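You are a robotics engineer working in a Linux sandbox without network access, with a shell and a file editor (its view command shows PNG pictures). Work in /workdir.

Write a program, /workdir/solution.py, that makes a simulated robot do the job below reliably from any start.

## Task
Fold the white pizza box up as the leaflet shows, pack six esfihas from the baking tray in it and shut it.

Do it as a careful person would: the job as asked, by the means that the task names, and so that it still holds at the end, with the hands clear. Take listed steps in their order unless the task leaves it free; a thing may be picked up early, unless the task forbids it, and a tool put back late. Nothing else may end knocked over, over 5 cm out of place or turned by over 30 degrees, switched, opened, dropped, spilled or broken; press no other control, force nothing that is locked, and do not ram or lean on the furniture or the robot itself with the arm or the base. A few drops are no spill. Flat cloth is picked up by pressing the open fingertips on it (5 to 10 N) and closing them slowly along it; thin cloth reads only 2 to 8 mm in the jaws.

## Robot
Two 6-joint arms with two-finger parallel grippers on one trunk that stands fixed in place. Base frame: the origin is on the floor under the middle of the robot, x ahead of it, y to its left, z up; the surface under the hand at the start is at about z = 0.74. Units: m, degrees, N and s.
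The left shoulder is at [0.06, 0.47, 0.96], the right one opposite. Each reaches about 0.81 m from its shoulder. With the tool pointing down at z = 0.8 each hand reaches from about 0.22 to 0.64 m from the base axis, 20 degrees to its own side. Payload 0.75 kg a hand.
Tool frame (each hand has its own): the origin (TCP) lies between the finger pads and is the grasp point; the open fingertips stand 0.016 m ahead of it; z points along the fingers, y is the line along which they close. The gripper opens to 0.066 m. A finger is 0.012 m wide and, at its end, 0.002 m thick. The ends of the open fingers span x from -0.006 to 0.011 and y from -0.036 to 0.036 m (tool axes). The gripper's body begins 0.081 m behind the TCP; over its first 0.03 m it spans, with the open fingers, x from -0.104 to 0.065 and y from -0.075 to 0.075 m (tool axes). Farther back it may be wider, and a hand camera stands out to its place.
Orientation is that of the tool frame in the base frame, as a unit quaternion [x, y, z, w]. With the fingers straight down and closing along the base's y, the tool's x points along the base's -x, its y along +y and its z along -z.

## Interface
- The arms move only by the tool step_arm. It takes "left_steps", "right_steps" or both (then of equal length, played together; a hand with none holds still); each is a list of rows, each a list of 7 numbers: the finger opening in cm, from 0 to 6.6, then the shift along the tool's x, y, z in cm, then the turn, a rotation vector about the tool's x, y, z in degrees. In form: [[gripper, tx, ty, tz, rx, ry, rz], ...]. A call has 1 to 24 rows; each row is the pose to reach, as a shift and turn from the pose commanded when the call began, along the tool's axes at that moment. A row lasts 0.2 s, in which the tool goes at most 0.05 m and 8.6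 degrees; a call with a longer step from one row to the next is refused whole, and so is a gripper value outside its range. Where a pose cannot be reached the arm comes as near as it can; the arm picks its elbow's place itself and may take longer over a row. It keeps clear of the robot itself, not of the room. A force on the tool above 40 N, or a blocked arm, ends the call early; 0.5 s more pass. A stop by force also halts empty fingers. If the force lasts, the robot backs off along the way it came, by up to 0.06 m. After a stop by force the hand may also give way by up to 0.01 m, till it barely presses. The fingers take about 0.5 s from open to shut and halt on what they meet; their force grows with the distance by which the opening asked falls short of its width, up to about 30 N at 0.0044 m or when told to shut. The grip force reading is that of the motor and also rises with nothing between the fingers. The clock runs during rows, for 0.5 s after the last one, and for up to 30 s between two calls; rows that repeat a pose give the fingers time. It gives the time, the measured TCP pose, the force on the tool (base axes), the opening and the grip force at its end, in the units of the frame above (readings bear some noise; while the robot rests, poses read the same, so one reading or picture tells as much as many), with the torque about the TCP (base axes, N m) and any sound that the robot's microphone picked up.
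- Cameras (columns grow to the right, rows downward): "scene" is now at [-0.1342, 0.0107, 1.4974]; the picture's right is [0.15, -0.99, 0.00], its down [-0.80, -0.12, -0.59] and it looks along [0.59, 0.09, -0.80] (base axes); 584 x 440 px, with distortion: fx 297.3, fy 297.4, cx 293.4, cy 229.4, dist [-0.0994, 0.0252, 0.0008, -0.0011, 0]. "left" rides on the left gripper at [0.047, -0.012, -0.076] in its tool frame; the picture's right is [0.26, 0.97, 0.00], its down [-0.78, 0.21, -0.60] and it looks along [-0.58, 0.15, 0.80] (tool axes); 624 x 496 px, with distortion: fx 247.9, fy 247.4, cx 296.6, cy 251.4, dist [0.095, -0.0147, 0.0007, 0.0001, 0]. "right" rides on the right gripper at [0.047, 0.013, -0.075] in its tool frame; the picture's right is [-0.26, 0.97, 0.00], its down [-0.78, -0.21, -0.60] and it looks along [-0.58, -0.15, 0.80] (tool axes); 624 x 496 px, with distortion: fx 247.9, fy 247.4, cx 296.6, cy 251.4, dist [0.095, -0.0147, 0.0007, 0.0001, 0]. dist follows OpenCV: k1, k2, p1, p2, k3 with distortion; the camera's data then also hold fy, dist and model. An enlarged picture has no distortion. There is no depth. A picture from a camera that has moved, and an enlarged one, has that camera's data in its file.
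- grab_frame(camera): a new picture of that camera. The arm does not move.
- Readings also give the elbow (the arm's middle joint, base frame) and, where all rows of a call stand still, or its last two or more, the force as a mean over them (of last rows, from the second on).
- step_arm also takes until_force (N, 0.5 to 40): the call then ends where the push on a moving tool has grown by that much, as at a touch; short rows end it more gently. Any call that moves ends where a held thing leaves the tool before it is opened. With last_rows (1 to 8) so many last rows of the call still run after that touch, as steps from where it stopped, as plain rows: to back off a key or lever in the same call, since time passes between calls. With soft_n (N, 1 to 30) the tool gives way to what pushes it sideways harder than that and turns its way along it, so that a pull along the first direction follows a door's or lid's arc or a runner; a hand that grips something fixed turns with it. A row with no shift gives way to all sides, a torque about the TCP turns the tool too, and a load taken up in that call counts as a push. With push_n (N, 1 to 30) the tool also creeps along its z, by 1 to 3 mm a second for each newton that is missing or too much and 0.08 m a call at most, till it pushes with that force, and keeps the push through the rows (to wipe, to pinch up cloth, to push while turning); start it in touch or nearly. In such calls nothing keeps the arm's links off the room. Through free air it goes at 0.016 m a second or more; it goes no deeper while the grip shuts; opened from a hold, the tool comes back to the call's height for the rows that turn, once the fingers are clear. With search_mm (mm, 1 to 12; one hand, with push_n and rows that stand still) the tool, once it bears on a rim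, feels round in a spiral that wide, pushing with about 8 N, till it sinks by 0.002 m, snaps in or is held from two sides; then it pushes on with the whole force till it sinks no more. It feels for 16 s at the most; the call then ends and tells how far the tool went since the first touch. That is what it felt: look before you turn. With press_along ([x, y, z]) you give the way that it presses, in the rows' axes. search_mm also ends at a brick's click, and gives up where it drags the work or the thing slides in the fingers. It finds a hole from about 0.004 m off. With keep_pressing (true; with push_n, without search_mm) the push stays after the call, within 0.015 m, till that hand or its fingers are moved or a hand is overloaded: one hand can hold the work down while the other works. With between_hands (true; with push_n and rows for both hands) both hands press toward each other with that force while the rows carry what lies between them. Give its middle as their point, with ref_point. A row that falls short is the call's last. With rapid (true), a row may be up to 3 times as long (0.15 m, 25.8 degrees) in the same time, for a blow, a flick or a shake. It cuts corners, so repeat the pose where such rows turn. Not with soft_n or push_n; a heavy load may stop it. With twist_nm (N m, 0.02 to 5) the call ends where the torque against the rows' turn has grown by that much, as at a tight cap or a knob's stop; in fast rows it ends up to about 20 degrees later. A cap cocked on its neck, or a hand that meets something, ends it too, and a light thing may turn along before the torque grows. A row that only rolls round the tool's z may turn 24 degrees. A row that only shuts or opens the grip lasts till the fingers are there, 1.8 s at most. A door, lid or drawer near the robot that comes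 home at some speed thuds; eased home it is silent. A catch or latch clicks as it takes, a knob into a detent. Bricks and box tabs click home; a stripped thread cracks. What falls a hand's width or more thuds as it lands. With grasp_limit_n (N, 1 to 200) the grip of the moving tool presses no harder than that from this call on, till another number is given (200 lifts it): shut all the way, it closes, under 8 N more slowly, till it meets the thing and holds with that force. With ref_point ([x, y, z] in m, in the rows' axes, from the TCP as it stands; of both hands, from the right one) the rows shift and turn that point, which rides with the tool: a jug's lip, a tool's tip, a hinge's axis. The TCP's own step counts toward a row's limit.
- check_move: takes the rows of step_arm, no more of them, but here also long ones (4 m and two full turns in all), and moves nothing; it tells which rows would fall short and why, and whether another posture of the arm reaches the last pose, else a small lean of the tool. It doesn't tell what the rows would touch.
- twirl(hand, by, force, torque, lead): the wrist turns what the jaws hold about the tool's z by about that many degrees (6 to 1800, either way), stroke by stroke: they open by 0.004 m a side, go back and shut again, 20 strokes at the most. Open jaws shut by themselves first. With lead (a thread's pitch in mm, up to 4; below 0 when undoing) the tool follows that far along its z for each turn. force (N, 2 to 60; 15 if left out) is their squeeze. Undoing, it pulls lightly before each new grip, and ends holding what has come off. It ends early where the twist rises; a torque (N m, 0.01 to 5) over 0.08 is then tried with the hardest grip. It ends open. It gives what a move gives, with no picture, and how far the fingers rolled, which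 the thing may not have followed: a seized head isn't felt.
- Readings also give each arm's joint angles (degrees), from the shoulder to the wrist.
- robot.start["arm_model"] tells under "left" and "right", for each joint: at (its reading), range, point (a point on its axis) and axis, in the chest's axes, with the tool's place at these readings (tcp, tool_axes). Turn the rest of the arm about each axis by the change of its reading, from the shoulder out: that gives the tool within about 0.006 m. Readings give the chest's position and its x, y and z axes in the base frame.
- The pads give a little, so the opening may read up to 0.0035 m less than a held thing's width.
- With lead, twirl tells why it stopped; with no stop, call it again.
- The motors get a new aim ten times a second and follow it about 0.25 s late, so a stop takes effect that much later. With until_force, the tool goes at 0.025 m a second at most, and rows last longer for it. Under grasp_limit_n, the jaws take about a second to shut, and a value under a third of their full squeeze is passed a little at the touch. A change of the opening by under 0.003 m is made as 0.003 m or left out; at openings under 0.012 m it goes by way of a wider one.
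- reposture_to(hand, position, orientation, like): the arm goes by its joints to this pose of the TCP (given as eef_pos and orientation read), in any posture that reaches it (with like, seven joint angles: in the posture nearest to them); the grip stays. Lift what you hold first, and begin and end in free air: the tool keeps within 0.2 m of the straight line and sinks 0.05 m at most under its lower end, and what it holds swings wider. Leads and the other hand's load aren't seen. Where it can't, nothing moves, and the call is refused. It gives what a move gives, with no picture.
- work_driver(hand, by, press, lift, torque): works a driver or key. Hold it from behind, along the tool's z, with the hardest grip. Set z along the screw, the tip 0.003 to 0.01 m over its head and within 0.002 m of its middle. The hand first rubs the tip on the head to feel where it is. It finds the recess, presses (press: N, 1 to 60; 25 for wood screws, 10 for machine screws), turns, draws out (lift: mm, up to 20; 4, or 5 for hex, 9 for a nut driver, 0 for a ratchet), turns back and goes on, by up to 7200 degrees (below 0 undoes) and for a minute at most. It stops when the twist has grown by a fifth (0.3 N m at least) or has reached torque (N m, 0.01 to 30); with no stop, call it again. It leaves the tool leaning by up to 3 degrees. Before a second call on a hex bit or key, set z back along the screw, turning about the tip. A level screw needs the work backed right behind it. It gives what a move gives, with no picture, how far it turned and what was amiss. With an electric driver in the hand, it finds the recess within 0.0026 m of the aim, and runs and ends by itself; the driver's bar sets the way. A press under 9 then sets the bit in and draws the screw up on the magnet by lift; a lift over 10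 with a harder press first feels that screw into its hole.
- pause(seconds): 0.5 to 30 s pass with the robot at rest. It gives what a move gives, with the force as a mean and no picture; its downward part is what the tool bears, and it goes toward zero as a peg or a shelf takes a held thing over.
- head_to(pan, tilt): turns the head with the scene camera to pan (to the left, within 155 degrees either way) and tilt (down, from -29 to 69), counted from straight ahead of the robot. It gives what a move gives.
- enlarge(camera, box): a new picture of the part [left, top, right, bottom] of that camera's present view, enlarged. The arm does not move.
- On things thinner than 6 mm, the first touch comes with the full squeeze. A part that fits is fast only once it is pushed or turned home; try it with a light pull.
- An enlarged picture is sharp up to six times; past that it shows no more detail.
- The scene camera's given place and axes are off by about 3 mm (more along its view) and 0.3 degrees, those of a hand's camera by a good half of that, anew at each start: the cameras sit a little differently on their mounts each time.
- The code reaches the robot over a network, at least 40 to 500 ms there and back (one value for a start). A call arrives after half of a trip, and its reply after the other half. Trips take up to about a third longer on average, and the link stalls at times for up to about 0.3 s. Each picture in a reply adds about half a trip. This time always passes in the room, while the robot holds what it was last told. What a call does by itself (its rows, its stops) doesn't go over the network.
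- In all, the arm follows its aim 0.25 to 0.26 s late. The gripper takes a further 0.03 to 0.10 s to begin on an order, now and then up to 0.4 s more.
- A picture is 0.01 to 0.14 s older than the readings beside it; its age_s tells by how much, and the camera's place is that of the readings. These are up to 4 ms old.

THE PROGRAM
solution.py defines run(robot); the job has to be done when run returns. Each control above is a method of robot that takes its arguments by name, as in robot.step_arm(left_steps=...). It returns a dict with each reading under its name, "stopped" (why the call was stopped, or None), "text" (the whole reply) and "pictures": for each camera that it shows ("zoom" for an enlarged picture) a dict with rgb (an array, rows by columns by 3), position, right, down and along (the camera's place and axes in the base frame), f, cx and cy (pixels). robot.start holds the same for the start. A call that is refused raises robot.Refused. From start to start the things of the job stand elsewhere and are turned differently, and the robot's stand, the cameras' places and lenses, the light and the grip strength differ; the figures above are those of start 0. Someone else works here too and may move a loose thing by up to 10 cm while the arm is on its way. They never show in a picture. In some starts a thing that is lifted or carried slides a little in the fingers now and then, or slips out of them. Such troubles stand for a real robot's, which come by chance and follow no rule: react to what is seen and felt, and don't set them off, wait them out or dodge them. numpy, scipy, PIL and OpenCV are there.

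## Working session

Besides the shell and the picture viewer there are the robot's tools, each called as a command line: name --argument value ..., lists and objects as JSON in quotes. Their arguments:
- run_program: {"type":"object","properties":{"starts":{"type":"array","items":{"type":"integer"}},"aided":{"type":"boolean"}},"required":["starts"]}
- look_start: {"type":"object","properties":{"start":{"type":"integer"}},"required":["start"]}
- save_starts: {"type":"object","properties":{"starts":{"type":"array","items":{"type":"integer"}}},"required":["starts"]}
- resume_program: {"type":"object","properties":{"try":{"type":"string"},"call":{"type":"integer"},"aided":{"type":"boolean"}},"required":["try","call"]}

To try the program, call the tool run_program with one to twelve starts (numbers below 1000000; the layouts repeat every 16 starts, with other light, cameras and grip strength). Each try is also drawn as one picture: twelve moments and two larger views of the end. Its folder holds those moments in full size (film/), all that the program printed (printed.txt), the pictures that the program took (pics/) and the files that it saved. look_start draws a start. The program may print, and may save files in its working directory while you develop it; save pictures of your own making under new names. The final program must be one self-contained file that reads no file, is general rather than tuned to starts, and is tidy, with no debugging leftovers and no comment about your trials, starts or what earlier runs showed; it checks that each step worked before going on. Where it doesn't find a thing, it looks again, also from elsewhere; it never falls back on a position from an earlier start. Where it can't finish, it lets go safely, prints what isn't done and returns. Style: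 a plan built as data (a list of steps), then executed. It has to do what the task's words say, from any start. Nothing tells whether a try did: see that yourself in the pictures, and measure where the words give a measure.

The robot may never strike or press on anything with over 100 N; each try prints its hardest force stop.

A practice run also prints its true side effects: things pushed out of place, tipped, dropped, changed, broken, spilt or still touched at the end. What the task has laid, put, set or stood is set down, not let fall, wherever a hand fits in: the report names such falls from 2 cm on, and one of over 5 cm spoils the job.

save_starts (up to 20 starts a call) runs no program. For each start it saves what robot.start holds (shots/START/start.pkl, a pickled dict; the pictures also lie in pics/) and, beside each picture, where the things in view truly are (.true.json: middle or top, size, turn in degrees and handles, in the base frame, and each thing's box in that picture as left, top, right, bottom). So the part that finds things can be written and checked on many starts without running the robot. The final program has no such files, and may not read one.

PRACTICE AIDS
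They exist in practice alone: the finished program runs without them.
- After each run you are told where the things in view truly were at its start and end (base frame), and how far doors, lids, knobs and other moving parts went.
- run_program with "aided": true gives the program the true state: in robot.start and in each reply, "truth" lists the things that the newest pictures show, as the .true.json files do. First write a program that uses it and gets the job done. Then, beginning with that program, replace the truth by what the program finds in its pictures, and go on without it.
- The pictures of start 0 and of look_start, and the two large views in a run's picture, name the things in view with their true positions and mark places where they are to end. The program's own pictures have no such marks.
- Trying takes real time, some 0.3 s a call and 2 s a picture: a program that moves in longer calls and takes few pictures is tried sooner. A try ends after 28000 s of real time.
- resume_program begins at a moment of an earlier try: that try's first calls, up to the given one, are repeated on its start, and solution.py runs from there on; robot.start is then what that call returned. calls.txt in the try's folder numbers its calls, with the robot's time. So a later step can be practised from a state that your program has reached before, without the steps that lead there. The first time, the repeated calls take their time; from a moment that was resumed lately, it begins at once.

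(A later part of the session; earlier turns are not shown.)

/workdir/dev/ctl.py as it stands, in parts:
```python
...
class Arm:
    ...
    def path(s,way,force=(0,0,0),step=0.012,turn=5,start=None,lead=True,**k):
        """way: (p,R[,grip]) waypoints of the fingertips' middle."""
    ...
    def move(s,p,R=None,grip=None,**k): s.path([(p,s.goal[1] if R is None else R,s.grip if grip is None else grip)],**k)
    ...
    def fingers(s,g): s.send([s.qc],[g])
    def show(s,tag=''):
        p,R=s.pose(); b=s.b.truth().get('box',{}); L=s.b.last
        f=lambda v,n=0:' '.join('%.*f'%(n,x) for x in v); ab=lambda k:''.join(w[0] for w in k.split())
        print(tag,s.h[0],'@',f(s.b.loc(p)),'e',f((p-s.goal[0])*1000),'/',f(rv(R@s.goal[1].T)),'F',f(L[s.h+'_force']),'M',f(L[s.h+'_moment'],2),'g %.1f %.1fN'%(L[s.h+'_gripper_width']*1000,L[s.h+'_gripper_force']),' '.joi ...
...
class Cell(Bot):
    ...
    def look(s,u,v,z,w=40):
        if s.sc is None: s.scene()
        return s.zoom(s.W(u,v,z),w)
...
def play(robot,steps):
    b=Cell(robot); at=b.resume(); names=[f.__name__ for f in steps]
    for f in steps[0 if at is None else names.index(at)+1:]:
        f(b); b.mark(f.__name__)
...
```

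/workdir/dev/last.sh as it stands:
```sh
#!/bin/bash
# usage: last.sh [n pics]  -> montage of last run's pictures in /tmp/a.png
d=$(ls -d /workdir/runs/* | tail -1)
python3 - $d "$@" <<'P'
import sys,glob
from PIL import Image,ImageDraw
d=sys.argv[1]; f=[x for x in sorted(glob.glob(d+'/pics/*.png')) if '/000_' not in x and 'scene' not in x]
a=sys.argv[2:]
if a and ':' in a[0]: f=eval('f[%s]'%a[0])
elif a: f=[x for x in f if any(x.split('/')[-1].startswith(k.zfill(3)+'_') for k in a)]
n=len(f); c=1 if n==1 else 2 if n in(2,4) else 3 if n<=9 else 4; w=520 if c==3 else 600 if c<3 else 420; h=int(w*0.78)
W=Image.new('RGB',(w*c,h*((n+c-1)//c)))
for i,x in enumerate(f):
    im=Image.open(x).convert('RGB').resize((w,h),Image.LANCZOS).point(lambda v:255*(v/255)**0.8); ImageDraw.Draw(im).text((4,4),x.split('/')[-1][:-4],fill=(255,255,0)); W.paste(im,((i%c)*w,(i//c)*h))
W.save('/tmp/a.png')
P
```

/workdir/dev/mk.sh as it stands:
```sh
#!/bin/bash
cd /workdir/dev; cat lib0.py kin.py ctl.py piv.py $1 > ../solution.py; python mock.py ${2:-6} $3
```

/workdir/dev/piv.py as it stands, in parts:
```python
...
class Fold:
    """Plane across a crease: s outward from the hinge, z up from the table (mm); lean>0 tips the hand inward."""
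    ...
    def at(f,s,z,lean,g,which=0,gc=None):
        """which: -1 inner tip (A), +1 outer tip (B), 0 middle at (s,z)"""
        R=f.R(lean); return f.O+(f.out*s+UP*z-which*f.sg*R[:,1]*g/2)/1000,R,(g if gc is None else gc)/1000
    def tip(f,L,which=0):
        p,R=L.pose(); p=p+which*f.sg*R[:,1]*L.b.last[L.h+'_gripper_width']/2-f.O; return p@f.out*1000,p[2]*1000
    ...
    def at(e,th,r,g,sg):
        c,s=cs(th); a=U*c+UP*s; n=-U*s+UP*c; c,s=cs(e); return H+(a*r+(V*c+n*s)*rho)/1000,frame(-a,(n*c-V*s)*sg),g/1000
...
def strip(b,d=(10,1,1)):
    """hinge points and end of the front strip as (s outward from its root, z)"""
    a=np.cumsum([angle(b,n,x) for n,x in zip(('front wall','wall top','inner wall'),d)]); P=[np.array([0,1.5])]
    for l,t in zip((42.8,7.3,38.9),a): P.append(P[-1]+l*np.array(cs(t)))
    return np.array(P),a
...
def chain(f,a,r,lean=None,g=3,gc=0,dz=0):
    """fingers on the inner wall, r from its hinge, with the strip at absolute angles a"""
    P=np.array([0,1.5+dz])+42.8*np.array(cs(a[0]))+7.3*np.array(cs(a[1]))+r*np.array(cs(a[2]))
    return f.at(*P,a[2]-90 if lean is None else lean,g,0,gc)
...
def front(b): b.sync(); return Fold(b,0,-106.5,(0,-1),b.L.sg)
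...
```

resume_program --try "043_start6" --call 295 --aided true

```text
start 6: the program ran to its end; ended at 563 s after 14 calls; force stops 0; side effects: none; picture: runs/044_start6/film.png
truly, at the start (base frame, m): white pizza box middle [0.413, 0.142, 0.741], turned 1.0 degrees; esfiha middle [0.474, -0.345, 0.753], turned 1.0 degrees; white pizza box inside top [0.412, 0.144, 0.743], turned 1.0 degrees; esfiha middle [0.397, -0.318, 0.753], turned 51.0 degrees; esfiha middle [0.502, -0.268, 0.753], turned -99.0 degrees; esfiha middle [0.452, -0.163, 0.753], turned -149.0 degrees; esfiha middle [0.424, -0.24, 0.753], turned -49.0 degrees; esfiha middle [0.529, -0.19, 0.753], turned 161.0 degrees; white pizza box front wall middle [0.415, 0.014, 0.741], turned to -0.0 degrees (shut 90.0, open 0.0); white pizza box left front ear middle [0.292, 0.01, 0.741], turned to 0.0 degrees (shut 90.0, open 0.0); white pizza box wall top middle [0.416, -0.011, 0.741], turned to 0.0 degrees (shut 90.0, open 0.0); white pizza box inner wall middle [0.416, -0.035, 0.741], turned to 0.0 degrees (shut 90.0, open 0.0); white pizza box left side middle [0.289, 0.14, 0.741], turned to 0.0 degrees (shut 90.0, open 0.0); white pizza box right front ear middle [0.538, 0.014, 0.741], turned to 0.0 degrees (shut 90.0, open 0.0); white pizza box right side middle [0.536, 0.145, 0.741], turned to 0.0 degrees (shut 90.0, open 0.0); baking tray middle [0.463, -0.254, 0.744], turned 161.0 degrees
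truly, at the end (base frame, m): white pizza box middle [0.347, 0.464, 0.742], turned -14.0 degrees; esfiha middle [0.474, -0.345, 0.753], turned 1.0 degrees; white pizza box inside top [0.347, 0.465, 0.743], turned -14.0 degrees; esfiha middle [0.397, -0.318, 0.753], turned 51.0 degrees; esfiha middle [0.502, -0.268, 0.753], turned -99.0 degrees; esfiha middle [0.452, -0.163, 0.753], turned -149.0 degrees; esfiha middle [0.424, -0.24, 0.753], turned -49.0 degrees; esfiha middle [0.529, -0.19, 0.753], turned 161.0 degrees; white pizza box inner wall middle [0.309, 0.315, 0.781], turned to 25.3 degrees (shut 90.0, open 0.0); white pizza box wall top middle [0.31, 0.319, 0.757], turned to 42.1 degrees (shut 90.0, open 0.0); white pizza box front wall middle [0.315, 0.34, 0.748], turned to 17.2 degrees (shut 90.0, open 0.0); white pizza box right front ear middle [0.395, 0.337, 0.766], turned to 74.8 degrees (shut 90.0, open 0.0); white pizza box left front ear middle [0.245, 0.376, 0.765], turned to 75.8 degrees (shut 90.0, open 0.0); white pizza box right side middle [0.448, 0.438, 0.763], turned to 83.4 degrees (shut 90.0, open 0.0); white pizza box left side middle [0.246, 0.489, 0.763], turned to 84.5 degrees (shut 90.0, open 0.0); white pizza box right back ear middle [0.452, 0.55, 0.766], turned to 75.2 degrees (shut 90.0, open 0.0)
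truly, parts that move: white pizza box front wall turns from 90 (shut) to 0 (open) degrees: -0 at the start, -0 to 93.5 on the way, 17.2 at the end; white pizza box left front ear turns from 90 (shut) to 0 (open) degrees: 0 at the start, 0 to 108.4 on the way, 75.8 at the end; white pizza box wall top turns from 90 (shut) to 0 (open) degrees: 0 at the start, 0 to 73.2 on the way, 42.1 at the end; white pizza box inner wall turns from 90 (shut) to 0 (open) degrees: 0 at the start, 0 to 50.6 on the way, 25.3 at the end; white pizza box left side turns from 90 (shut) to 0 (open) degrees: 0 at the start, 0 to 87.6 on the way, 84.5 at the end; white pizza box right front ear turns from 90 (shut) to 0 (open) degrees: 0 at the start, 0 to 105.9 on the way, 74.8 at the end; white pizza box right side turns from 90 (shut) to 0 (open) degrees: 0 at the start, 0 to 87.6 on the way, 83.4 at the end; white pizza box right back ear turns from 90 (shut) to 0 (open) degrees: 75.5 at the start, 75.2 to 75.5 on the way, 75.2 at the end
closed l @ -1 -77 34 e -1 3 -3 / 1 -0 0 F -4 2 6 M 0.05 0.08 0.00 g 1.0 0.1N iw=48 wt=73 fw=84 lfe=89 rs=87 ls=87 rbe=75 lbe=75 box 319 359 741 -10.0  
swapped l @ -2 -92 47 e -1 3 -4 / 1 0 0 F 2 0 -4 M -0.07 -0.03 -0.03 g 44.2 0.6N iw=31 wt=50 fw=60 lfe=85 rs=83 ls=85 rbe=75 lbe=75 box 318 360 742 -10.0  
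(np.float64(-35.36352378595028), np.float64(31.972788477604986))
half l @ -2 -96 23 e -2 -0 -3 / 0 0 -1 F -0 0 4 M 0.08 0.03 -0.10 g 29.0 0.0N iw=25 wt=42 fw=22 lfe=76 rs=83 ls=84 rbe=75 lbe=75 box 333 403 742 -14.0  
(np.float64(20.04810922370331), np.float64(23.392008089331174))
shut l @ -2 -101 14 e -1 2 -2 / 0 0 0 F -2 4 5 M 0.13 0.13 -0.09 g 8.9 8.3N iw=25 wt=56 fw=18 rfe=75 lfe=76 rs=83 ls=84 rbe=75 box 344 448 742 -14.0  
pressed l @ -2 -103 6 e -2 -0 -3 / 0 0 -0 F -1 1 7 M 0.16 0.07 -0.03 g 9.2 9.1N iw=25 wt=65 fw=4 rfe=75 lfe=76 rs=83 ls=84 rbe=75 box 344 448 742 -14.0  
open l @ -3 -103 4 e -3 0 -5 / 0 1 -0 F -2 1 4 M 0.01 -0.08 -0.02 g 20.5 0.1N iw=25 wt=44 fw=2 rfe=75 lfe=76 rs=83 ls=84 rbe=75 box 344 454 742 -14.0  
off l @ 0 -102 88 e 0 1 -1 / 0 -0 -0 F -0 1 -3 M -0.05 0.00 -0.08 g 40.3 0.0N iw=25 wt=42 fw=17 rfe=75 lfe=76 rs=83 ls=84 rbe=75 box 347 464 742 -14.0  
MARK tuckA clock 562.6
```

```bash
cd /workdir/dev; grep -n " 527.0 " ../runs/043_start6/calls.txt | cut -c1-120; cat >> piv.py <<'E'
def over(b,r=18,top=160):
    L=b.L; f=L.f=front(b); P,a=strip(b,(48,8,8)); L.path([chain(f,a,r,g=14,gc=14)]); L.path([chain(f,a,r)])
    def ang(t): t1=a[0]+(t-a[2])*0.25; return t1,t1+(t-t1)*0.6,t
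    L.path([chain(f,ang(t),r) for t in np.linspace(a[2]+8,top,13)],turn=8,force=(0,0,-5)); L.show('over'); l=top-90
    x,z=f.tip(L,1); print(x,z); F=(0,0,-8); x1=x-6; z1=49
    L.path([f.at(x,z-1,l,8,1),f.at(x-2,z-2,l-8,18,1),f.at(x-4,z1,l-22,28,1),f.at(x1,z1,30,30,1),f.at(x1,z1,-6,30,1)],force=F,step=0.004,turn=7); L.show('upright'); print(f.tip(L,1)); b.look(0,-100,20,60)
    L.path([f.at(x1,z1,-6,2,1)],force=F,step=0.002); L.path([f.at(x1-2,z1,28,2,-1)],force=F); L.show('closed'); L.path([f.at(x1-2,z1,28,g,-1) for g in range(8,50,6)],force=F); L.show('swapped'); print(f.tip(L,-1))
    L.path([f.at(x1-2,z1,-20,44,-1)],force=F); L.show('behind'); b.look(0,-100,20,60); L.x1=x1-2
def tuck(b):
    L=b.L; f=Fold(b,0,-106.5,(0,-1),L.sg); F=(0,0,-7)
    L.path([f.at(L.x1,46,-20,32,-1),f.at(-20,38,-12,27,-1),f.at(-22,28,0,25,-1)],force=F,step=0.004); L.show('half'); b.look(0,-100,20,60)
    L.path([f.at(-20,20,0,22,-1),f.at(-9,18,0,10,-1,6)],force=(0,0,-4),step=0.004); L.show('shut')
    L.path([f.at(-9,11,0,10,-1,6)],force=(0,0,-12),step=0.004); L.show('pressed'); b.look(0,-100,20,60)
    L.fingers(0.016); L.show('open'); L.fingers(0.04); L.move(L.goal[0]+[0,0,0.08]); L.show('off'); b.look(0,-100,20,60)
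E
sed -i 's/L=b.L; f=L.f=front(b)/L=b.L; f=front(b)/' piv.py
cat > e20.py <<'E'
def raiseB(b): b.L.sg=1
def overA(b): b.look(0,-100,20,60); over(b)
def tuckA(b): tuck(b)
def run(robot): play(robot,[raiseB,overA,tuckA])
E
./mk.sh e20.py 2>&1 | tail -3
```

```text
289:289 527.0 s step_arm
                  ^^^^^^^^^^^^^^^^^^^^^^^^^^^^^^
ValueError: reach [0.39005609 0.00911469 0.8754623 ]
```

resume_program --try "043_start6" --call 289 --aided true

```text
start 6: the program ran to its end; ended at 556 s after 17 calls; force stops 1, the hardest at 44 N; side effects: esfiha box front is still touched; esfiha box inner is still touched; picture: runs/045_start6/film.png
truly, at the start (base frame, m): white pizza box middle [0.413, 0.142, 0.741], turned 1.0 degrees; esfiha middle [0.474, -0.345, 0.753], turned 1.0 degrees; white pizza box inside top [0.412, 0.144, 0.743], turned 1.0 degrees; esfiha middle [0.397, -0.318, 0.753], turned 51.0 degrees; esfiha middle [0.502, -0.268, 0.753], turned -99.0 degrees; esfiha middle [0.452, -0.163, 0.753], turned -149.0 degrees; esfiha middle [0.424, -0.24, 0.753], turned -49.0 degrees; esfiha middle [0.529, -0.19, 0.753], turned 161.0 degrees; white pizza box front wall middle [0.415, 0.014, 0.741], turned to -0.0 degrees (shut 90.0, open 0.0); white pizza box left front ear middle [0.292, 0.01, 0.741], turned to 0.0 degrees (shut 90.0, open 0.0); white pizza box wall top middle [0.416, -0.011, 0.741], turned to 0.0 degrees (shut 90.0, open 0.0); white pizza box inner wall middle [0.416, -0.035, 0.741], turned to 0.0 degrees (shut 90.0, open 0.0); white pizza box left side middle [0.289, 0.14, 0.741], turned to 0.0 degrees (shut 90.0, open 0.0); white pizza box right front ear middle [0.538, 0.014, 0.741], turned to 0.0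 degrees (shut 90.0, open 0.0); white pizza box right side middle [0.536, 0.145, 0.741], turned to 0.0 degrees (shut 90.0, open 0.0); baking tray middle [0.463, -0.254, 0.744], turned 161.0 degrees
truly, at the end (base frame, m): white pizza box middle [0.314, 0.36, 0.742], turned -10.0 degrees; esfiha middle [0.474, -0.345, 0.753], turned 1.0 degrees; white pizza box inside top [0.315, 0.362, 0.743], turned -10.0 degrees; esfiha middle [0.397, -0.318, 0.753], turned 51.0 degrees; esfiha middle [0.502, -0.268, 0.753], turned -99.0 degrees; esfiha middle [0.452, -0.163, 0.753], turned -149.0 degrees; esfiha middle [0.424, -0.24, 0.753], turned -49.0 degrees; esfiha middle [0.529, -0.19, 0.753], turned 161.0 degrees; white pizza box wall top middle [0.296, 0.257, 0.784], turned to 97.0 degrees (shut 90.0, open 0.0); white pizza box inner wall middle [0.298, 0.269, 0.765], turned to 60.5 degrees (shut 90.0, open 0.0); white pizza box front wall middle [0.296, 0.254, 0.763], turned to 88.7 degrees (shut 90.0, open 0.0); white pizza box left front ear middle [0.223, 0.271, 0.763], turned to 89.5 degrees (shut 90.0, open 0.0); white pizza box right side middle [0.414, 0.342, 0.763], turned to 90.1 degrees (shut 90.0, open 0.0); white pizza box left side middle [0.214, 0.377, 0.763], turned to 90.1 degrees (shut 90.0, open 0.0); white pizza box right back ear middle [0.41, 0.454, 0.763], turned to 75.3 degrees (shut 90.0, open 0.0); white pizza box left back ear middle [0.256, 0.481, 0.763], turned to 75.0 degrees (shut 90.0, open 0.0)
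truly, parts that move: white pizza box front wall turns from 90 (shut) to 0 (open) degrees: -0 at the start, -0 to 93.5 on the way, 88.7 at the end; white pizza box left front ear turns from 90 (shut) to 0 (open) degrees: 0 at the start, 0 to 108.4 on the way, 89.5 at the end; white pizza box wall top turns from 90 (shut) to 0 (open) degrees: 0 at the start, 0 to 97.4 on the way, 97 at the end; white pizza box inner wall turns from 90 (shut) to 0 (open) degrees: 0 at the start, 0 to 60.5 on the way, 60.5 at the end; white pizza box left side turns from 90 (shut) to 0 (open) degrees: 0 at the start, 0 to 90.1 on the way, 90.1 at the end; white pizza box right front ear turns from 90 (shut) to 0 (open) degrees: 0 at the start, 0 to 105.9 on the way, 93.3 at the end; white pizza box right side turns from 90 (shut) to 0 (open) degrees: 0 at the start, 0 to 90.1 on the way, 90.1 at the end; white pizza box right back ear turns from 90 (shut) to 0 (open) degrees: 75.5 at the start, 75.3 to 75.5 on the way, 75.3 at the end
over l @ -2 -95 51 e -2 1 -4 / 1 0 -0 F -5 1 7 M 0.08 0.08 0.01 g 2.0 20.8N iw=28 wt=64 fw=66 rfe=85 lfe=84 rs=77 ls=78 rbe=75 box 319 362 742 -9.0  
-10.85137680992322 52.24476305821446
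upright l @ 2 -78 54 e 2 -3 3 / -1 -0 0 F -1 3 14 M -0.14 0.12 0.01 g 29.4 0.0N iw=24 wt=71 fw=72 rfe=93 lfe=93 rs=81 ls=81 rbe=75 box 319 362 741 -9.0  
(np.float64(-14.17470693019992), np.float64(52.16355351087243))
closed l @ -2 -84 46 e -1 5 -4 / 1 0 0 F 1 1 7 M 0.05 0.06 -0.02 g 2.3 0.1N iw=25 wt=88 fw=68 lfe=88 rs=90 ls=90 rbe=75 lbe=75 box 316 356 742 -10.0  
swapped l @ -0 -102 56 e 1 5 -3 / 1 0 -0 F 0 3 -1 M 0.08 -0.07 -0.01 g 44.2 0.0N iw=24 wt=87 fw=70 lfe=88 rs=90 ls=90 rbe=75 lbe=75 box 317 355 742 -10.0  
(np.float64(-24.431115556843338), np.float64(45.69627838862944))
behind l @ -2 -106 38 e -2 2 -3 / 0 0 0 F -4 5 6 M 0.08 0.02 -0.02 g 44.6 0.6N iw=21 wt=87 fw=72 lfe=88 rs=89 ls=89 rbe=75 lbe=75 box 314 354 741 -10.0  
MARK overA clock 549.0
half l @ -2 -98 28 e -2 -1 0 / 0 0 -0 F 2 -3 6 M 0.08 0.07 -0.01 g 25.7 3.3N wt=92 iw=44 fw=89 lfe=91 rs=89 ls=89 rbe=75 lbe=75 box 315 357 741 -10.0  
shut l @ -1 -100 23 e -0 3 5 / 0 0 -0 F -8 11 27 M 0.44 0.28 -0.14 g 17.8 19.1N wt=97 iw=59 fw=89 lfe=90 rs=90 ls=90 rbe=75 lbe=75 box 315 359 741 -10.0  
['stopped in row 3 (left hand): the force on the tool passed its limit at 44 N (the readings are from after the stop); the commanded pose is now the m
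STOP l @ -1 -100 22 e -1 3 11 / 0 0 -0 F -1 0 -0 M 0.13 -0.25 -0.09 g 18.2 19.5N wt=97 iw=60 fw=89 lfe=90 rs=90 ls=90 rbe=75 lbe=75 box 314 360 742 -10.0
```

```bash
cd /workdir/dev; ./last.sh; tail -22 ../runs/045_start6/calls.txt | cut -c1-100
```

```text
285 518.0 s step_arm
286 520.9 s step_arm
287 523.1 s step_arm
288 524.7 s step_arm
289 527.0 s step_arm
290 527.3 s grab_frame
291 527.6 s enlarge
292 529.3 s step_arm
293 531.0 s step_arm
294 534.5 s step_arm
295 538.7 s step_arm
296 538.9 s enlarge
297 541.4 s step_arm
298 543.7 s step_arm
299 546.0 s step_arm
300 549.0 s step_arm
301 549.2 s enlarge
302 551.7 s step_arm
303 551.9 s enlarge
304 554.0 s step_arm
305 555.4 s step_arm
306 555.7 s enlarge
```

View /tmp/a.png

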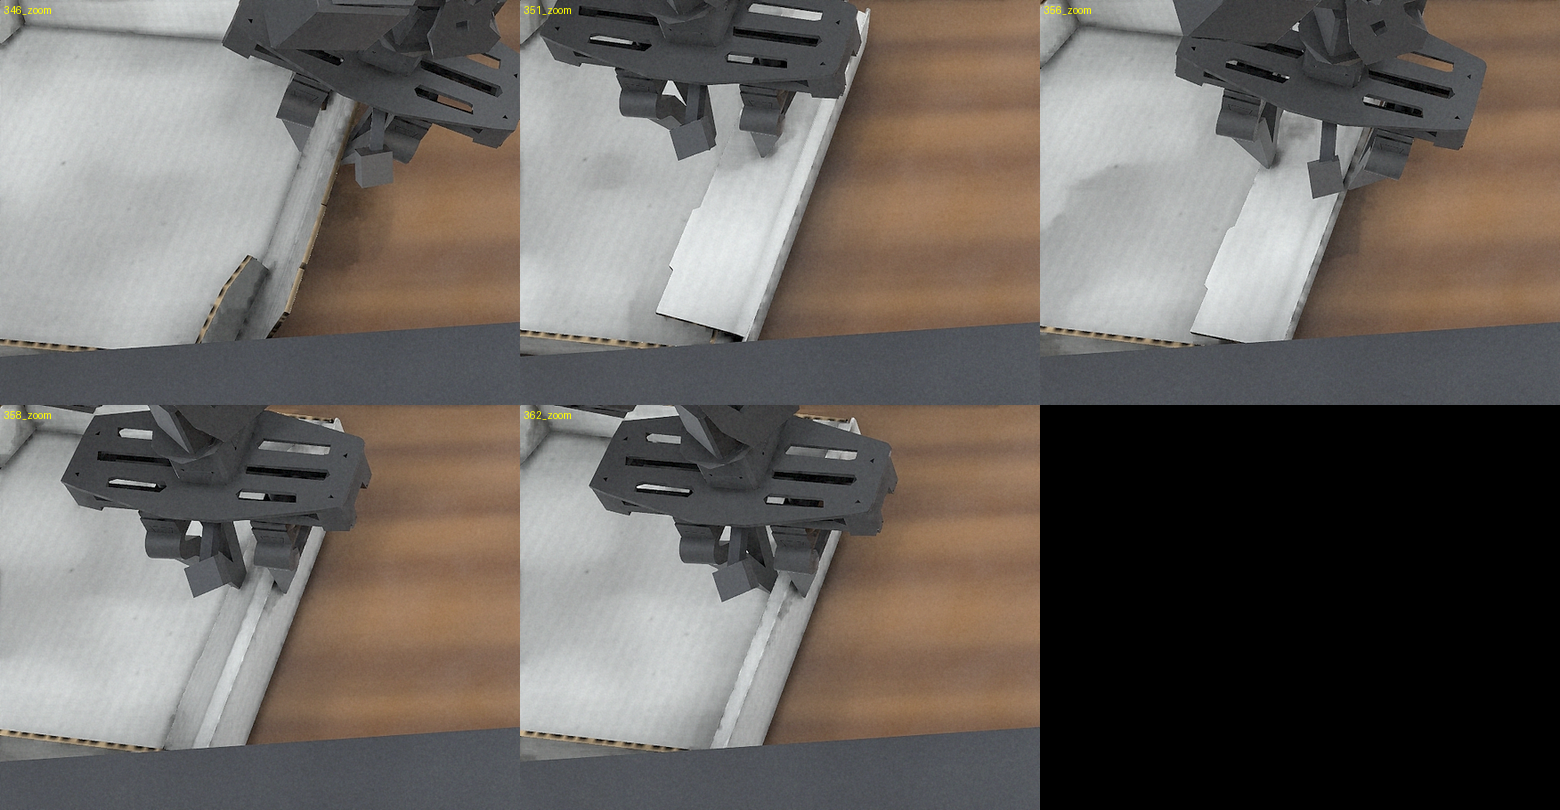

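```bash
cd /workdir/dev; cat >> piv.py <<'E'
def tuck(b):
    L=b.L; f=Fold(b,0,-106.5,(0,-1),L.sg); F=(0,0,-6)
    L.path([f.at(L.x1,46,-20,32,-1),f.at(-21,38,-12,28,-1),f.at(-25,28,0,28,-1)],force=F,step=0.004); L.show('half')
    L.path([f.at(-25,19,0,28,-1)],force=(0,0,-3),step=0.004); L.show('low')
    L.path([f.at(-17,20,-2,19,-1)],step=0.002); L.show('riding')
    L.path([f.at(-9,22,-5,10,-1,5)],step=0.002); L.show('shut'); b.look(0,-100,20,60)
    L.fingers(0.016); L.show('open'); L.fingers(0.04); L.move(L.goal[0]+[0,0,0.08]); L.show('off'); b.look(0,-100,20,60)
E
cat > e20.py <<'E'
def overA(b): b.L.sg=1
def tuckA(b): b.look(0,-100,20,60); tuck(b)
def run(robot): play(robot,[overA,tuckA])
E
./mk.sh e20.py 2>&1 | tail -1
```

```text
(no output)
```

resume_program --try "045_start6" --call 300 --aided true

```text
start 6: the program ran to its end; ended at 563 s after 11 calls; force stops 0; side effects: none; picture: runs/046_start6/film.png
truly, at the start (base frame, m): white pizza box middle [0.413, 0.142, 0.741], turned 1.0 degrees; esfiha middle [0.474, -0.345, 0.753], turned 1.0 degrees; white pizza box inside top [0.412, 0.144, 0.743], turned 1.0 degrees; esfiha middle [0.397, -0.318, 0.753], turned 51.0 degrees; esfiha middle [0.502, -0.268, 0.753], turned -99.0 degrees; esfiha middle [0.452, -0.163, 0.753], turned -149.0 degrees; esfiha middle [0.424, -0.24, 0.753], turned -49.0 degrees; esfiha middle [0.529, -0.19, 0.753], turned 161.0 degrees; white pizza box front wall middle [0.415, 0.014, 0.741], turned to -0.0 degrees (shut 90.0, open 0.0); white pizza box left front ear middle [0.292, 0.01, 0.741], turned to 0.0 degrees (shut 90.0, open 0.0); white pizza box wall top middle [0.416, -0.011, 0.741], turned to 0.0 degrees (shut 90.0, open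 0.0); white pizza box inner wall middle [0.416, -0.035, 0.741], turned to 0.0 degrees (shut 90.0, open 0.0); white pizza box left side middle [0.289, 0.14, 0.741], turned to 0.0 degrees (shut 90.0, open 0.0); white pizza box right front ear middle [0.538, 0.014, 0.741], turned to 0.0 degrees (shut 90.0, open 0.0); white pizza box right side middle [0.536, 0.145, 0.741], turned to 0.0 degrees (shut 90.0, open 0.0); baking tray middle [0.463, -0.254, 0.744], turned 161.0 degrees
truly, at the end (base frame, m): white pizza box middle [0.314, 0.36, 0.742], turned -9.0 degrees; esfiha middle [0.474, -0.345, 0.753], turned 1.0 degrees; white pizza box inside top [0.314, 0.361, 0.743], turned -9.0 degrees; esfiha middle [0.397, -0.318, 0.753], turned 51.0 degrees; esfiha middle [0.502, -0.268, 0.753], turned -99.0 degrees; esfiha middle [0.452, -0.163, 0.753], turned -149.0 degrees; esfiha middle [0.424, -0.24, 0.753], turned -49.0 degrees; esfiha middle [0.529, -0.19, 0.753], turned 161.0 degrees; white pizza box inner wall middle [0.295, 0.244, 0.795], turned to 32.1 degrees (shut 90.0, open 0.0); white pizza box wall top middle [0.293, 0.228, 0.778], turned to 56.2 degrees (shut 90.0, open 0.0); white pizza box front wall middle [0.295, 0.24, 0.758], turned to 50.0 degrees (shut 90.0, open 0.0); white pizza box right front ear middle [0.373, 0.241, 0.766], turned to 81.4 degrees (shut 90.0, open 0.0); white pizza box left front ear middle [0.221, 0.266, 0.765], turned to 82.4 degrees (shut 90.0, open 0.0); white pizza box right side middle [0.416, 0.343, 0.763], turned to 83.3 degrees (shut 90.0, open 0.0); white pizza box left side middle [0.211, 0.376, 0.763], turned to 84.5 degrees (shut 90.0, open 0.0); white pizza box right back ear middle [0.411, 0.455, 0.766], turned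 to 75.3 degrees (shut 90.0, open 0.0)
truly, parts that move: white pizza box front wall turns from 90 (shut) to 0 (open) degrees: -0 at the start, -0 to 90.6 on the way, 50 at the end; white pizza box left front ear turns from 90 (shut) to 0 (open) degrees: 0 at the start, 0 to 94.8 on the way, 82.4 at the end; white pizza box wall top turns from 90 (shut) to 0 (open) degrees: 0 at the start, 0 to 98.3 on the way, 56.2 at the end; white pizza box inner wall turns from 90 (shut) to 0 (open) degrees: 0 at the start, 0 to 61.1 on the way, 32.1 at the end; white pizza box left side turns from 90 (shut) to 0 (open) degrees: 0 at the start, 0 to 90.2 on the way, 84.5 at the end; white pizza box right front ear turns from 90 (shut) to 0 (open) degrees: 0 at the start, 0 to 94.8 on the way, 81.4 at the end; white pizza box right side turns from 90 (shut) to 0 (open) degrees: 0 at the start, 0 to 90.2 on the way, 83.3 at the end; white pizza box right back ear turns from 90 (shut) to 0 (open) degrees: 75.4 at the start, 75.3 to 75.4 on the way, 75.3 at the end
half l @ -1 -97 29 e -1 -1 1 / -0 -0 -0 F 1 -4 3 M 0.18 0.01 0.02 g 28.1 1.5N wt=97 iw=32 fw=91 rfe=92 lfe=91 rs=90 ls=90 rbe=75 box 315 357 741 -10.0  
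low l @ -0 -97 21 e -0 -1 2 / -0 -0 -0 F -2 -0 10 M 0.11 0.11 -0.02 g 29.0 3.1N wt=98 iw=42 fw=91 rfe=90 lfe=90 rs=90 ls=90 rbe=75 box 315 357 741 -10.0  
riding l @ 1 -98 20 e 1 1 0 / -0 0 0 F -4 5 4 M 0.03 -0.07 -0.04 g 20.1 4.5N wt=98 iw=58 fw=90 rfe=90 lfe=90 rs=90 ls=90 rbe=75 box 315 360 742 -9.0  
shut l @ 0 -103 21 e 0 -1 -0 / 0 -0 0 F -3 4 3 M -0.12 0.01 -0.01 g 18.2 16.7N wt=97 iw=61 fw=88 rfe=90 lfe=90 rs=90 ls=90 rbe=75 box 313 356 742 -9.0  
open l @ 0 -103 21 e 0 -0 -0 / 0 0 0 F -3 4 3 M -0.09 -0.06 -0.04 g 18.2 9.3N wt=97 iw=61 fw=88 rfe=90 lfe=90 rs=90 ls=90 rbe=75 box 313 357 742 -9.0  
off l @ -0 -101 101 e 0 2 -1 / 0 -0 0 F -0 -1 -5 M -0.02 -0.09 0.00 g 40.3 0.0N iw=32 wt=56 fw=50 rfe=81 lfe=82 rs=83 ls=84 rbe=75 box 314 360 742 -9.0  
MARK tuckA clock 562.3
```

```bash
cd /workdir/dev; cat >> piv.py <<'E'
def tuck(b):
    L=b.L; f=Fold(b,0,-106.5,(0,-1),L.sg); F=(0,0,-6)
    L.path([f.at(L.x1,46,-20,32,-1),f.at(-21,38,-12,28,-1),f.at(-25,28,0,28,-1)],force=F,step=0.004); L.show('half')
    L.path([f.at(-26,16,0,29,-1),f.at(-26,5,0,29,-1)],force=(0,0,-4),step=0.004); L.show('low')
    L.path([f.at(-17,5,0,19,-1)],step=0.002); L.show('riding')
    L.path([f.at(-9,5,0,10,-1,6)],step=0.002); L.show('shut'); b.look(0,-100,20,60)
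    L.path([f.at(-9,2,0,10,-1,6)],force=(0,0,-8),step=0.002); L.show('pressed')
    L.fingers(0.016); L.show('open'); L.fingers(0.04); L.move(L.goal[0]+[0,0,0.08]); L.show('off'); b.look(0,-100,20,60)
E
./mk.sh e20.py 2>&1 | tail -1
```

```text
(no output)
```

resume_program --try "045_start6" --call 300 --aided true

```text
start 6: the program ran to its end; ended at 565 s after 12 calls; force stops 0; side effects: none; picture: runs/047_start6/film.png
truly, at the start (base frame, m): white pizza box middle [0.413, 0.142, 0.741], turned 1.0 degrees; esfiha middle [0.474, -0.345, 0.753], turned 1.0 degrees; white pizza box inside top [0.412, 0.144, 0.743], turned 1.0 degrees; esfiha middle [0.397, -0.318, 0.753], turned 51.0 degrees; esfiha middle [0.502, -0.268, 0.753], turned -99.0 degrees; esfiha middle [0.452, -0.163, 0.753], turned -149.0 degrees; esfiha middle [0.424, -0.24, 0.753], turned -49.0 degrees; esfiha middle [0.529, -0.19, 0.753], turned 161.0 degrees; white pizza box front wall middle [0.415, 0.014, 0.741], turned to -0.0 degrees (shut 90.0, open 0.0); white pizza box left front ear middle [0.292, 0.01, 0.741], turned to 0.0 degrees (shut 90.0, open 0.0); white pizza box wall top middle [0.416, -0.011, 0.741], turned to 0.0 degrees (shut 90.0, open 0.0); white pizza box inner wall middle [0.416, -0.035, 0.741], turned to 0.0 degrees (shut 90.0, open 0.0); white pizza box left side middle [0.289, 0.14, 0.741], turned to 0.0 degrees (shut 90.0, open 0.0); white pizza box right front ear middle [0.538, 0.014, 0.741], turned to 0.0 degrees (shut 90.0, open 0.0); white pizza box right side middle [0.536, 0.145, 0.741], turned to 0.0 degrees (shut 90.0, open 0.0); baking tray middle [0.463, -0.254, 0.744], turned 161.0 degrees
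truly, at the end (base frame, m): white pizza box middle [0.317, 0.37, 0.742], turned -9.0 degrees; esfiha middle [0.474, -0.345, 0.753], turned 1.0 degrees; white pizza box inside top [0.318, 0.372, 0.743], turned -9.0 degrees; esfiha middle [0.397, -0.318, 0.753], turned 51.0 degrees; esfiha middle [0.502, -0.268, 0.753], turned -99.0 degrees; esfiha middle [0.452, -0.163, 0.753], turned -149.0 degrees; esfiha middle [0.424, -0.24, 0.753], turned -49.0 degrees; esfiha middle [0.529, -0.19, 0.753], turned 161.0 degrees; white pizza box inner wall middle [0.299, 0.257, 0.791], turned to 46.1 degrees (shut 90.0, open 0.0); white pizza box wall top middle [0.295, 0.238, 0.778], turned to 55.0 degrees (shut 90.0, open 0.0); white pizza box front wall middle [0.298, 0.251, 0.758], turned to 49.8 degrees (shut 90.0, open 0.0); white pizza box left front ear middle [0.224, 0.277, 0.765], turned to 82.3 degrees (shut 90.0, open 0.0); white pizza box right side middle [0.42, 0.353, 0.763], turned to 83.2 degrees (shut 90.0, open 0.0); white pizza box left side middle [0.215, 0.387, 0.763], turned to 84.4 degrees (shut 90.0, open 0.0); white pizza box right back ear middle [0.415, 0.465, 0.766], turned to 75.2 degrees (shut 90.0, open 0.0); white pizza box left back ear middle [0.256, 0.491, 0.765], turned to 74.9 degrees (shut 90.0, open 0.0)
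truly, parts that move: white pizza box front wall turns from 90 (shut) to 0 (open) degrees: -0 at the start, -0 to 90.6 on the way, 49.8 at the end; white pizza box left front ear turns from 90 (shut) to 0 (open) degrees: 0 at the start, 0 to 82.3 on the way, 82.3 at the end; white pizza box wall top turns from 90 (shut) to 0 (open) degrees: 0 at the start, 0 to 97.8 on the way, 55 at the end; white pizza box inner wall turns from 90 (shut) to 0 (open) degrees: 0 at the start, 0 to 85.6 on the way, 46.1 at the end; white pizza box left side turns from 90 (shut) to 0 (open) degrees: 0 at the start, 0 to 90.2 on the way, 84.4 at the end; white pizza box right front ear turns from 90 (shut) to 0 (open) degrees: 0 at the start, 0 to 0 on the way, 0 at the end; white pizza box right side turns from 90 (shut) to 0 (open) degrees: 0 at the start, 0 to 90.3 on the way, 83.2 at the end; white pizza box right back ear turns from 90 (shut) to 0 (open) degrees: 75.3 at the start, 75.2 to 75.3 on the way, 75.2 at the end
half l @ -1 -97 29 e -1 -1 1 / -0 -0 -0 F 2 -4 4 M 0.18 0.03 0.00 g 28.4 1.5N wt=97 iw=32 fw=91 rs=90 ls=90 rbe=75 lbe=75 box 315 357 741 -10.0  
low l @ -2 -96 5 e -2 -1 -0 / 0 0 -0 F -2 -1 7 M -0.04 0.13 0.05 g 30.0 4.7N iw=52 fw=90 wt=98 rs=90 ls=90 rbe=75 lbe=75 box 314 357 741 -10.0  
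riding l @ 0 -100 5 e 0 -1 -0 / 0 0 0 F -1 2 2 M 0.23 0.08 0.05 g 22.4 12.2N iw=70 fw=88 wt=91 rs=90 ls=90 rbe=75 lbe=75 box 315 357 742 -9.0  
shut l @ -0 -102 5 e -0 0 -0 / 0 -0 0 F -2 4 4 M 0.12 -0.18 -0.09 g 21.1 17.7N iw=75 fw=88 wt=87 rs=90 ls=90 rbe=75 lbe=75 box 314 355 742 -9.0  
pressed l @ -1 -104 4 e -1 -1 2 / 0 0 -0 F -2 3 15 M 0.29 0.19 0.10 g 18.5 17.7N iw=85 fw=88 wt=81 rs=90 ls=90 rbe=75 lbe=75 box 314 355 741 -9.0  
open l @ -0 -104 3 e -1 -1 1 / 0 0 -0 F -3 4 18 M 0.21 0.20 0.06 g 18.8 11.4N iw=86 fw=88 wt=81 rs=90 ls=90 rbe=75 lbe=75 box 314 355 741 -9.0  
off l @ 0 -101 82 e 0 1 -0 / 0 -0 -0 F -1 -1 -4 M -0.02 -0.05 0.02 g 39.9 0.2N iw=46 wt=55 fw=50 rs=83 ls=84 rbe=75 lbe=75 box 317 370 742 -9.0  
MARK tuckA clock 564.3
```

```bash
cd /workdir/dev; cat >> piv.py <<'E'
def over(b,r=22,top=162):
    L=b.L; f=front(b); P,a=strip(b,(48,8,8)); L.path([chain(f,a,r,g=14,gc=14)]); L.path([chain(f,a,r)])
    L.path([chain(f,(45,58,t),r) for t in np.linspace(a[2]+8,top,13)],turn=8,force=(0,0,-6)); L.show('over'); l=top-90
    L.path([chain(f,(66,82,top),r)],force=(0,0,-3),step=0.004); L.show('over2')
    x,z=f.tip(L,1); print(x,z); F=(0,0,-7); x1=-13; z1=52
    L.path([f.at(x,z-1,l,8,1),f.at(x-2,z-2,l-8,16,1),f.at((x+x1)/2,z1,l-22,26,1),f.at(x1,z1,30,26,1),f.at(x1,z1,-6,26,1)],force=F,step=0.004,turn=7); L.show('upright'); print(f.tip(L,1)); b.look(0,-100,20,60)
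    L.path([f.at(x1,z1,-6,2,1)],force=F,step=0.002); L.path([f.at(x1-2,z1,28,2,-1)],force=F); L.show('closed'); L.path([f.at(x1-2,z1,28,g,-1) for g in range(8,50,6)],force=F); L.show('swapped'); print(f.tip(L,-1))
    L.path([f.at(x1-2,z1,-20,44,-1)],force=F); L.show('behind'); b.look(0,-100,20,60); L.x1=x1-2
def tuck(b):
    L=b.L; f=Fold(b,0,-106.5,(0,-1),L.sg); F=(0,0,-6)
    L.path([f.at(L.x1,49,-20,32,-1),f.at(-20,41,-12,27,-1),f.at(-22,31,0,25,-1)],force=F,step=0.004); L.show('half')
    L.path([f.at(-21,20,0,24,-1)],force=(0,0,-4),step=0.004); L.show('low')
    L.path([f.at(-15,18,0,17,-1)],step=0.002); L.show('riding')
    L.path([f.at(-9,18,0,10,-1,7)],step=0.002); L.show('shut'); b.look(0,-100,20,60)
def homeA(b):
    L=b.L; f=Fold(b,0,-106.5,(0,-1),L.sg)
    L.path([f.at(-9,12,0,10,-1,7)],force=(0,0,-8),step=0.002); L.show('pressed')
    L.path([f.at(-9,9,0,10,-1,7)],force=(0,0,-14),step=0.002); L.show('pressed')
    L.fingers(0.016); L.show('open'); L.fingers(0.04); L.move(L.goal[0]+[0,0,0.08]); L.show('off'); b.look(0,-100,20,60)
E
cat > e20.py <<'E'
def raiseB(b): b.L.sg=1
def overA(b): b.look(0,-100,20,60); over(b)
def tuckA(b): tuck(b)
def run(robot): play(robot,[raiseB,overA,tuckA,homeA])
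E
./mk.sh e20.py 2>&1 | tail -1
```

```text
(no output)
```

resume_program --try "043_start6" --call 289 --aided true

```text
start 6: the program ran to its end; ended at 568 s after 24 calls; force stops 0; side effects: none; picture: runs/048_start6/film.png
truly, at the start (base frame, m): white pizza box middle [0.413, 0.142, 0.741], turned 1.0 degrees; esfiha middle [0.474, -0.345, 0.753], turned 1.0 degrees; white pizza box inside top [0.412, 0.144, 0.743], turned 1.0 degrees; esfiha middle [0.397, -0.318, 0.753], turned 51.0 degrees; esfiha middle [0.502, -0.268, 0.753], turned -99.0 degrees; esfiha middle [0.452, -0.163, 0.753], turned -149.0 degrees; esfiha middle [0.424, -0.24, 0.753], turned -49.0 degrees; esfiha middle [0.529, -0.19, 0.753], turned 161.0 degrees; white pizza box front wall middle [0.415, 0.014, 0.741], turned to -0.0 degrees (shut 90.0, open 0.0); white pizza box left front ear middle [0.292, 0.01, 0.741], turned to 0.0 degrees (shut 90.0, open 0.0); white pizza box wall top middle [0.416, -0.011, 0.741], turned to 0.0 degrees (shut 90.0, open 0.0); white pizza box inner wall middle [0.416, -0.035, 0.741], turned to 0.0 degrees (shut 90.0, open 0.0); white pizza box left side middle [0.289, 0.14, 0.741], turned to 0.0 degrees (shut 90.0, open 0.0); white pizza box right front ear middle [0.538, 0.014, 0.741], turned to 0.0 degrees (shut 90.0, open 0.0); white pizza box right side middle [0.536, 0.145, 0.741], turned to 0.0 degrees (shut 90.0, open 0.0); baking tray middle [0.463, -0.254, 0.744], turned 161.0 degrees
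truly, at the end (base frame, m): white pizza box middle [0.319, 0.369, 0.742], turned -9.0 degrees; esfiha middle [0.474, -0.345, 0.753], turned 1.0 degrees; white pizza box inside top [0.319, 0.371, 0.743], turned -9.0 degrees; esfiha middle [0.397, -0.318, 0.753], turned 51.0 degrees; esfiha middle [0.502, -0.268, 0.753], turned -99.0 degrees; esfiha middle [0.452, -0.163, 0.753], turned -149.0 degrees; esfiha middle [0.424, -0.24, 0.753], turned -49.0 degrees; esfiha middle [0.529, -0.19, 0.753], turned 161.0 degrees; white pizza box inner wall middle [0.301, 0.254, 0.792], turned to 72.5 degrees (shut 90.0, open 0.0); white pizza box wall top middle [0.298, 0.236, 0.778], turned to 27.7 degrees (shut 90.0, open 0.0); white pizza box front wall middle [0.3, 0.25, 0.758], turned to 50.8 degrees (shut 90.0, open 0.0); white pizza box right front ear middle [0.379, 0.251, 0.766], turned to 81.5 degrees (shut 90.0, open 0.0); white pizza box left front ear middle [0.227, 0.276, 0.766], turned to 82.5 degrees (shut 90.0, open 0.0); white pizza box right side middle [0.422, 0.353, 0.763], turned to 83.1 degrees (shut 90.0, open 0.0); white pizza box left side middle [0.217, 0.385, 0.763], turned to 84.3 degrees (shut 90.0, open 0.0); white pizza box right back ear middle [0.416, 0.465, 0.766], turned to 75.2 degrees (shut 90.0, open 0.0)
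truly, parts that move: white pizza box front wall turns from 90 (shut) to 0 (open) degrees: -0 at the start, -0 to 90.7 on the way, 50.8 at the end; white pizza box left front ear turns from 90 (shut) to 0 (open) degrees: 0 at the start, 0 to 90.4 on the way, 82.5 at the end; white pizza box wall top turns from 90 (shut) to 0 (open) degrees: 0 at the start, 0 to 57.6 on the way, 27.7 at the end; white pizza box inner wall turns from 90 (shut) to 0 (open) degrees: 0 at the start, 0 to 125.6 on the way, 72.5 at the end; white pizza box left side turns from 90 (shut) to 0 (open) degrees: 0 at the start, 0 to 87.4 on the way, 84.3 at the end; white pizza box right front ear turns from 90 (shut) to 0 (open) degrees: 0 at the start, 0 to 95.1 on the way, 81.5 at the end; white pizza box right side turns from 90 (shut) to 0 (open) degrees: 0 at the start, 0 to 87.4 on the way, 83.1 at the end; white pizza box right back ear turns from 90 (shut) to 0 (open) degrees: 75.4 at the start, 75.2 to 75.4 on the way, 75.2 at the end
over l @ -4 -119 43 e -4 1 -2 / 1 0 -1 F -6 3 16 M 1.45 0.19 -0.21 g 3.6 21.3N iw=95 fw=37 wt=19 rfe=78 lfe=77 rs=77 ls=78 rbe=75 box 319 362 741 -10.0  
over2 l @ -1 -104 52 e -1 0 -3 / 1 0 0 F 4 -1 0 M 0.17 -0.01 0.02 g 2.0 21.7N iw=82 wt=16 fw=62 rfe=81 lfe=82 rs=77 ls=78 rbe=75 box 320 358 741 -9.0  
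-1.9994568815903386 52.73397702415461
upright l @ 1 -83 54 e 1 -3 1 / -1 -1 0 F -3 2 11 M -0.19 0.07 0.02 g 25.7 0.1N iw=87 wt=16 fw=72 rfe=92 lfe=88 rs=78 ls=78 rbe=75 box 319 359 741 -9.0  
(np.float64(-10.50476395942359), np.float64(52.730027864081094))
closed l @ 0 -87 51 e 1 5 -1 / 1 -0 0 F -1 5 15 M 0.13 0.11 -0.10 g 2.3 0.0N iw=89 wt=16 fw=76 rfe=94 lfe=86 rs=80 ls=80 rbe=75 box 319 360 742 -9.0  
swapped l @ 0 -107 60 e 1 4 -3 / 0 0 0 F -1 2 0 M 0.03 -0.09 0.03 g 44.2 0.1N iw=91 wt=17 fw=77 rfe=87 lfe=87 rs=81 ls=81 rbe=75 box 318 357 742 -9.0  
(np.float64(-19.206264951032274), np.float64(49.241963676134205))
behind l @ -1 -112 42 e -1 0 -3 / -0 0 0 F -3 5 5 M 0.06 0.08 0.01 g 44.6 0.1N wt=17 iw=91 fw=74 rfe=86 lfe=86 rs=82 ls=81 rbe=75 box 316 359 741 -10.0  
MARK overA clock 551.5
half l @ -1 -100 32 e -2 -3 1 / -0 -0 -1 F 3 -4 4 M 0.09 0.10 -0.03 g 21.5 12.4N wt=19 iw=120 fw=90 rfe=90 lfe=90 rs=85 ls=85 rbe=75 box 316 357 741 -10.0  
low l @ -3 -98 20 e -3 0 0 / 0 0 -0 F -1 2 10 M 0.06 0.03 -0.10 g 25.1 5.1N iw=125 wt=23 fw=90 rfe=90 lfe=90 rs=86 ls=86 rbe=75 box 316 358 742 -10.0  
riding l @ 0 -100 20 e 0 -0 2 / 0 -0 0 F -4 6 8 M -0.01 0.09 -0.04 g 20.1 11.7N iw=126 wt=29 fw=90 rfe=90 lfe=90 rs=86 ls=86 rbe=75 box 318 357 742 -9.0  
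shut l @ 1 -103 19 e 1 -0 1 / -0 -0 0 F -3 5 7 M 0.06 0.02 0.01 g 17.5 14.9N iw=125 wt=34 fw=90 rfe=90 lfe=90 rs=86 ls=86 rbe=75 box 318 356 742 -9.0  
MARK tuckA clock 559.6
pressed l @ 0 -106 16 e -0 -4 4 / -1 -0 -0 F -3 -0 23 M 0.13 0.21 0.12 g 10.6 16.6N iw=124 fw=91 wt=51 rfe=90 lfe=90 rs=87 ls=87 rbe=75 box 318 356 742 -9.0  
pressed l @ -1 -106 9 e -1 -3 -0 / -0 -0 0 F 2 -5 14 M 0.02 0.15 -0.02 g 9.2 10.1N fw=91 iw=121 wt=58 rfe=90 lfe=90 rs=87 ls=87 rbe=75 box 318 357 741 -9.0  
open l @ -1 -106 8 e -1 -4 -1 / -0 -0 0 F 2 -3 -2 M 0.07 0.06 0.05 g 15.8 2.4N iw=120 fw=90 wt=48 rfe=90 lfe=90 rs=87 ls=87 rbe=75 box 317 353 742 -9.0  
off l @ -0 -102 88 e -0 1 -1 / 0 -0 -0 F -1 -0 -4 M -0.02 -0.04 0.02 g 39.9 0.1N iw=72 wt=28 fw=51 rfe=82 lfe=82 rs=83 ls=84 rbe=75 box 319 369 742 -9.0  
MARK homeA clock 568.0
```

```bash
cd /workdir/dev; cat >> piv.py <<'E'
def over(b,r=22,top=162,mid=126):
    L=b.L; f=front(b); P,a=strip(b,(48,8,8)); L.path([chain(f,a,r,g=14,gc=14)]); L.path([chain(f,a,r)])
    L.path([chain(f,(45,58,t),r) for t in np.linspace(a[2]+8,mid,9)],turn=8,force=(0,0,-6)); L.show('over'); l=top-90
    L.path([chain(f,(62,80,mid),r),chain(f,(72,92,mid+15),r),chain(f,(72,105,top),r)],force=(0,0,-4),step=0.004); L.show('over2')
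    x,z=f.tip(L,1); print(x,z); F=(0,0,-7); x1=-13; z1=52
    L.path([f.at(x,z-1,l,8,1),f.at(x-2,z-2,l-8,16,1),f.at((x+x1)/2,z1,l-22,26,1),f.at(x1,z1,30,26,1),f.at(x1,z1,-6,26,1)],force=F,step=0.004,turn=7); L.show('upright'); print(f.tip(L,1)); b.look(0,-100,20,60)
    L.path([f.at(x1,z1,-6,2,1)],force=F,step=0.002); L.path([f.at(x1-2,z1,28,2,-1)],force=F); L.show('closed'); L.path([f.at(x1-2,z1,28,g,-1) for g in range(8,50,6)],force=F); L.show('swapped'); print(f.tip(L,-1))
    L.path([f.at(x1-2,z1,-20,44,-1)],force=F); L.show('behind'); b.look(0,-100,20,60); L.x1=x1-2
def tuck(b):
    L=b.L; f=Fold(b,0,-106.5,(0,-1),L.sg); F=(0,0,-6)
    L.path([f.at(L.x1,49,-20,34,-1),f.at(-22,41,-12,30,-1),f.at(-25,32,0,28,-1)],force=F,step=0.004); L.show('half')
    L.path([f.at(-21,27,0,23,-1)],force=(0,0,-3),step=0.002); L.show('low')
    L.path([f.at(-15,25,0,17,-1)],step=0.002); L.show('riding')
    L.path([f.at(-9,25,0,10,-1,0)],step=0.002); L.show('shut'); b.look(0,-100,20,60)
def homeA(b):
    L=b.L; f=Fold(b,0,-106.5,(0,-1),L.sg)
    L.path([f.at(-9,21,0,10,-1,0)],force=(0,0,-8),step=0.002); L.show('pressed')
    L.path([f.at(-9,18,0,10,-1,0)],force=(0,0,-15),step=0.002); L.show('pressed')
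    L.fingers(0.016); L.show('open'); L.fingers(0.04); L.move(L.goal[0]+[0,0,0.08]); L.show('off'); b.look(0,-100,20,60)
E
./mk.sh e20.py 2>&1 | tail -1
```

```text
(no output)
```

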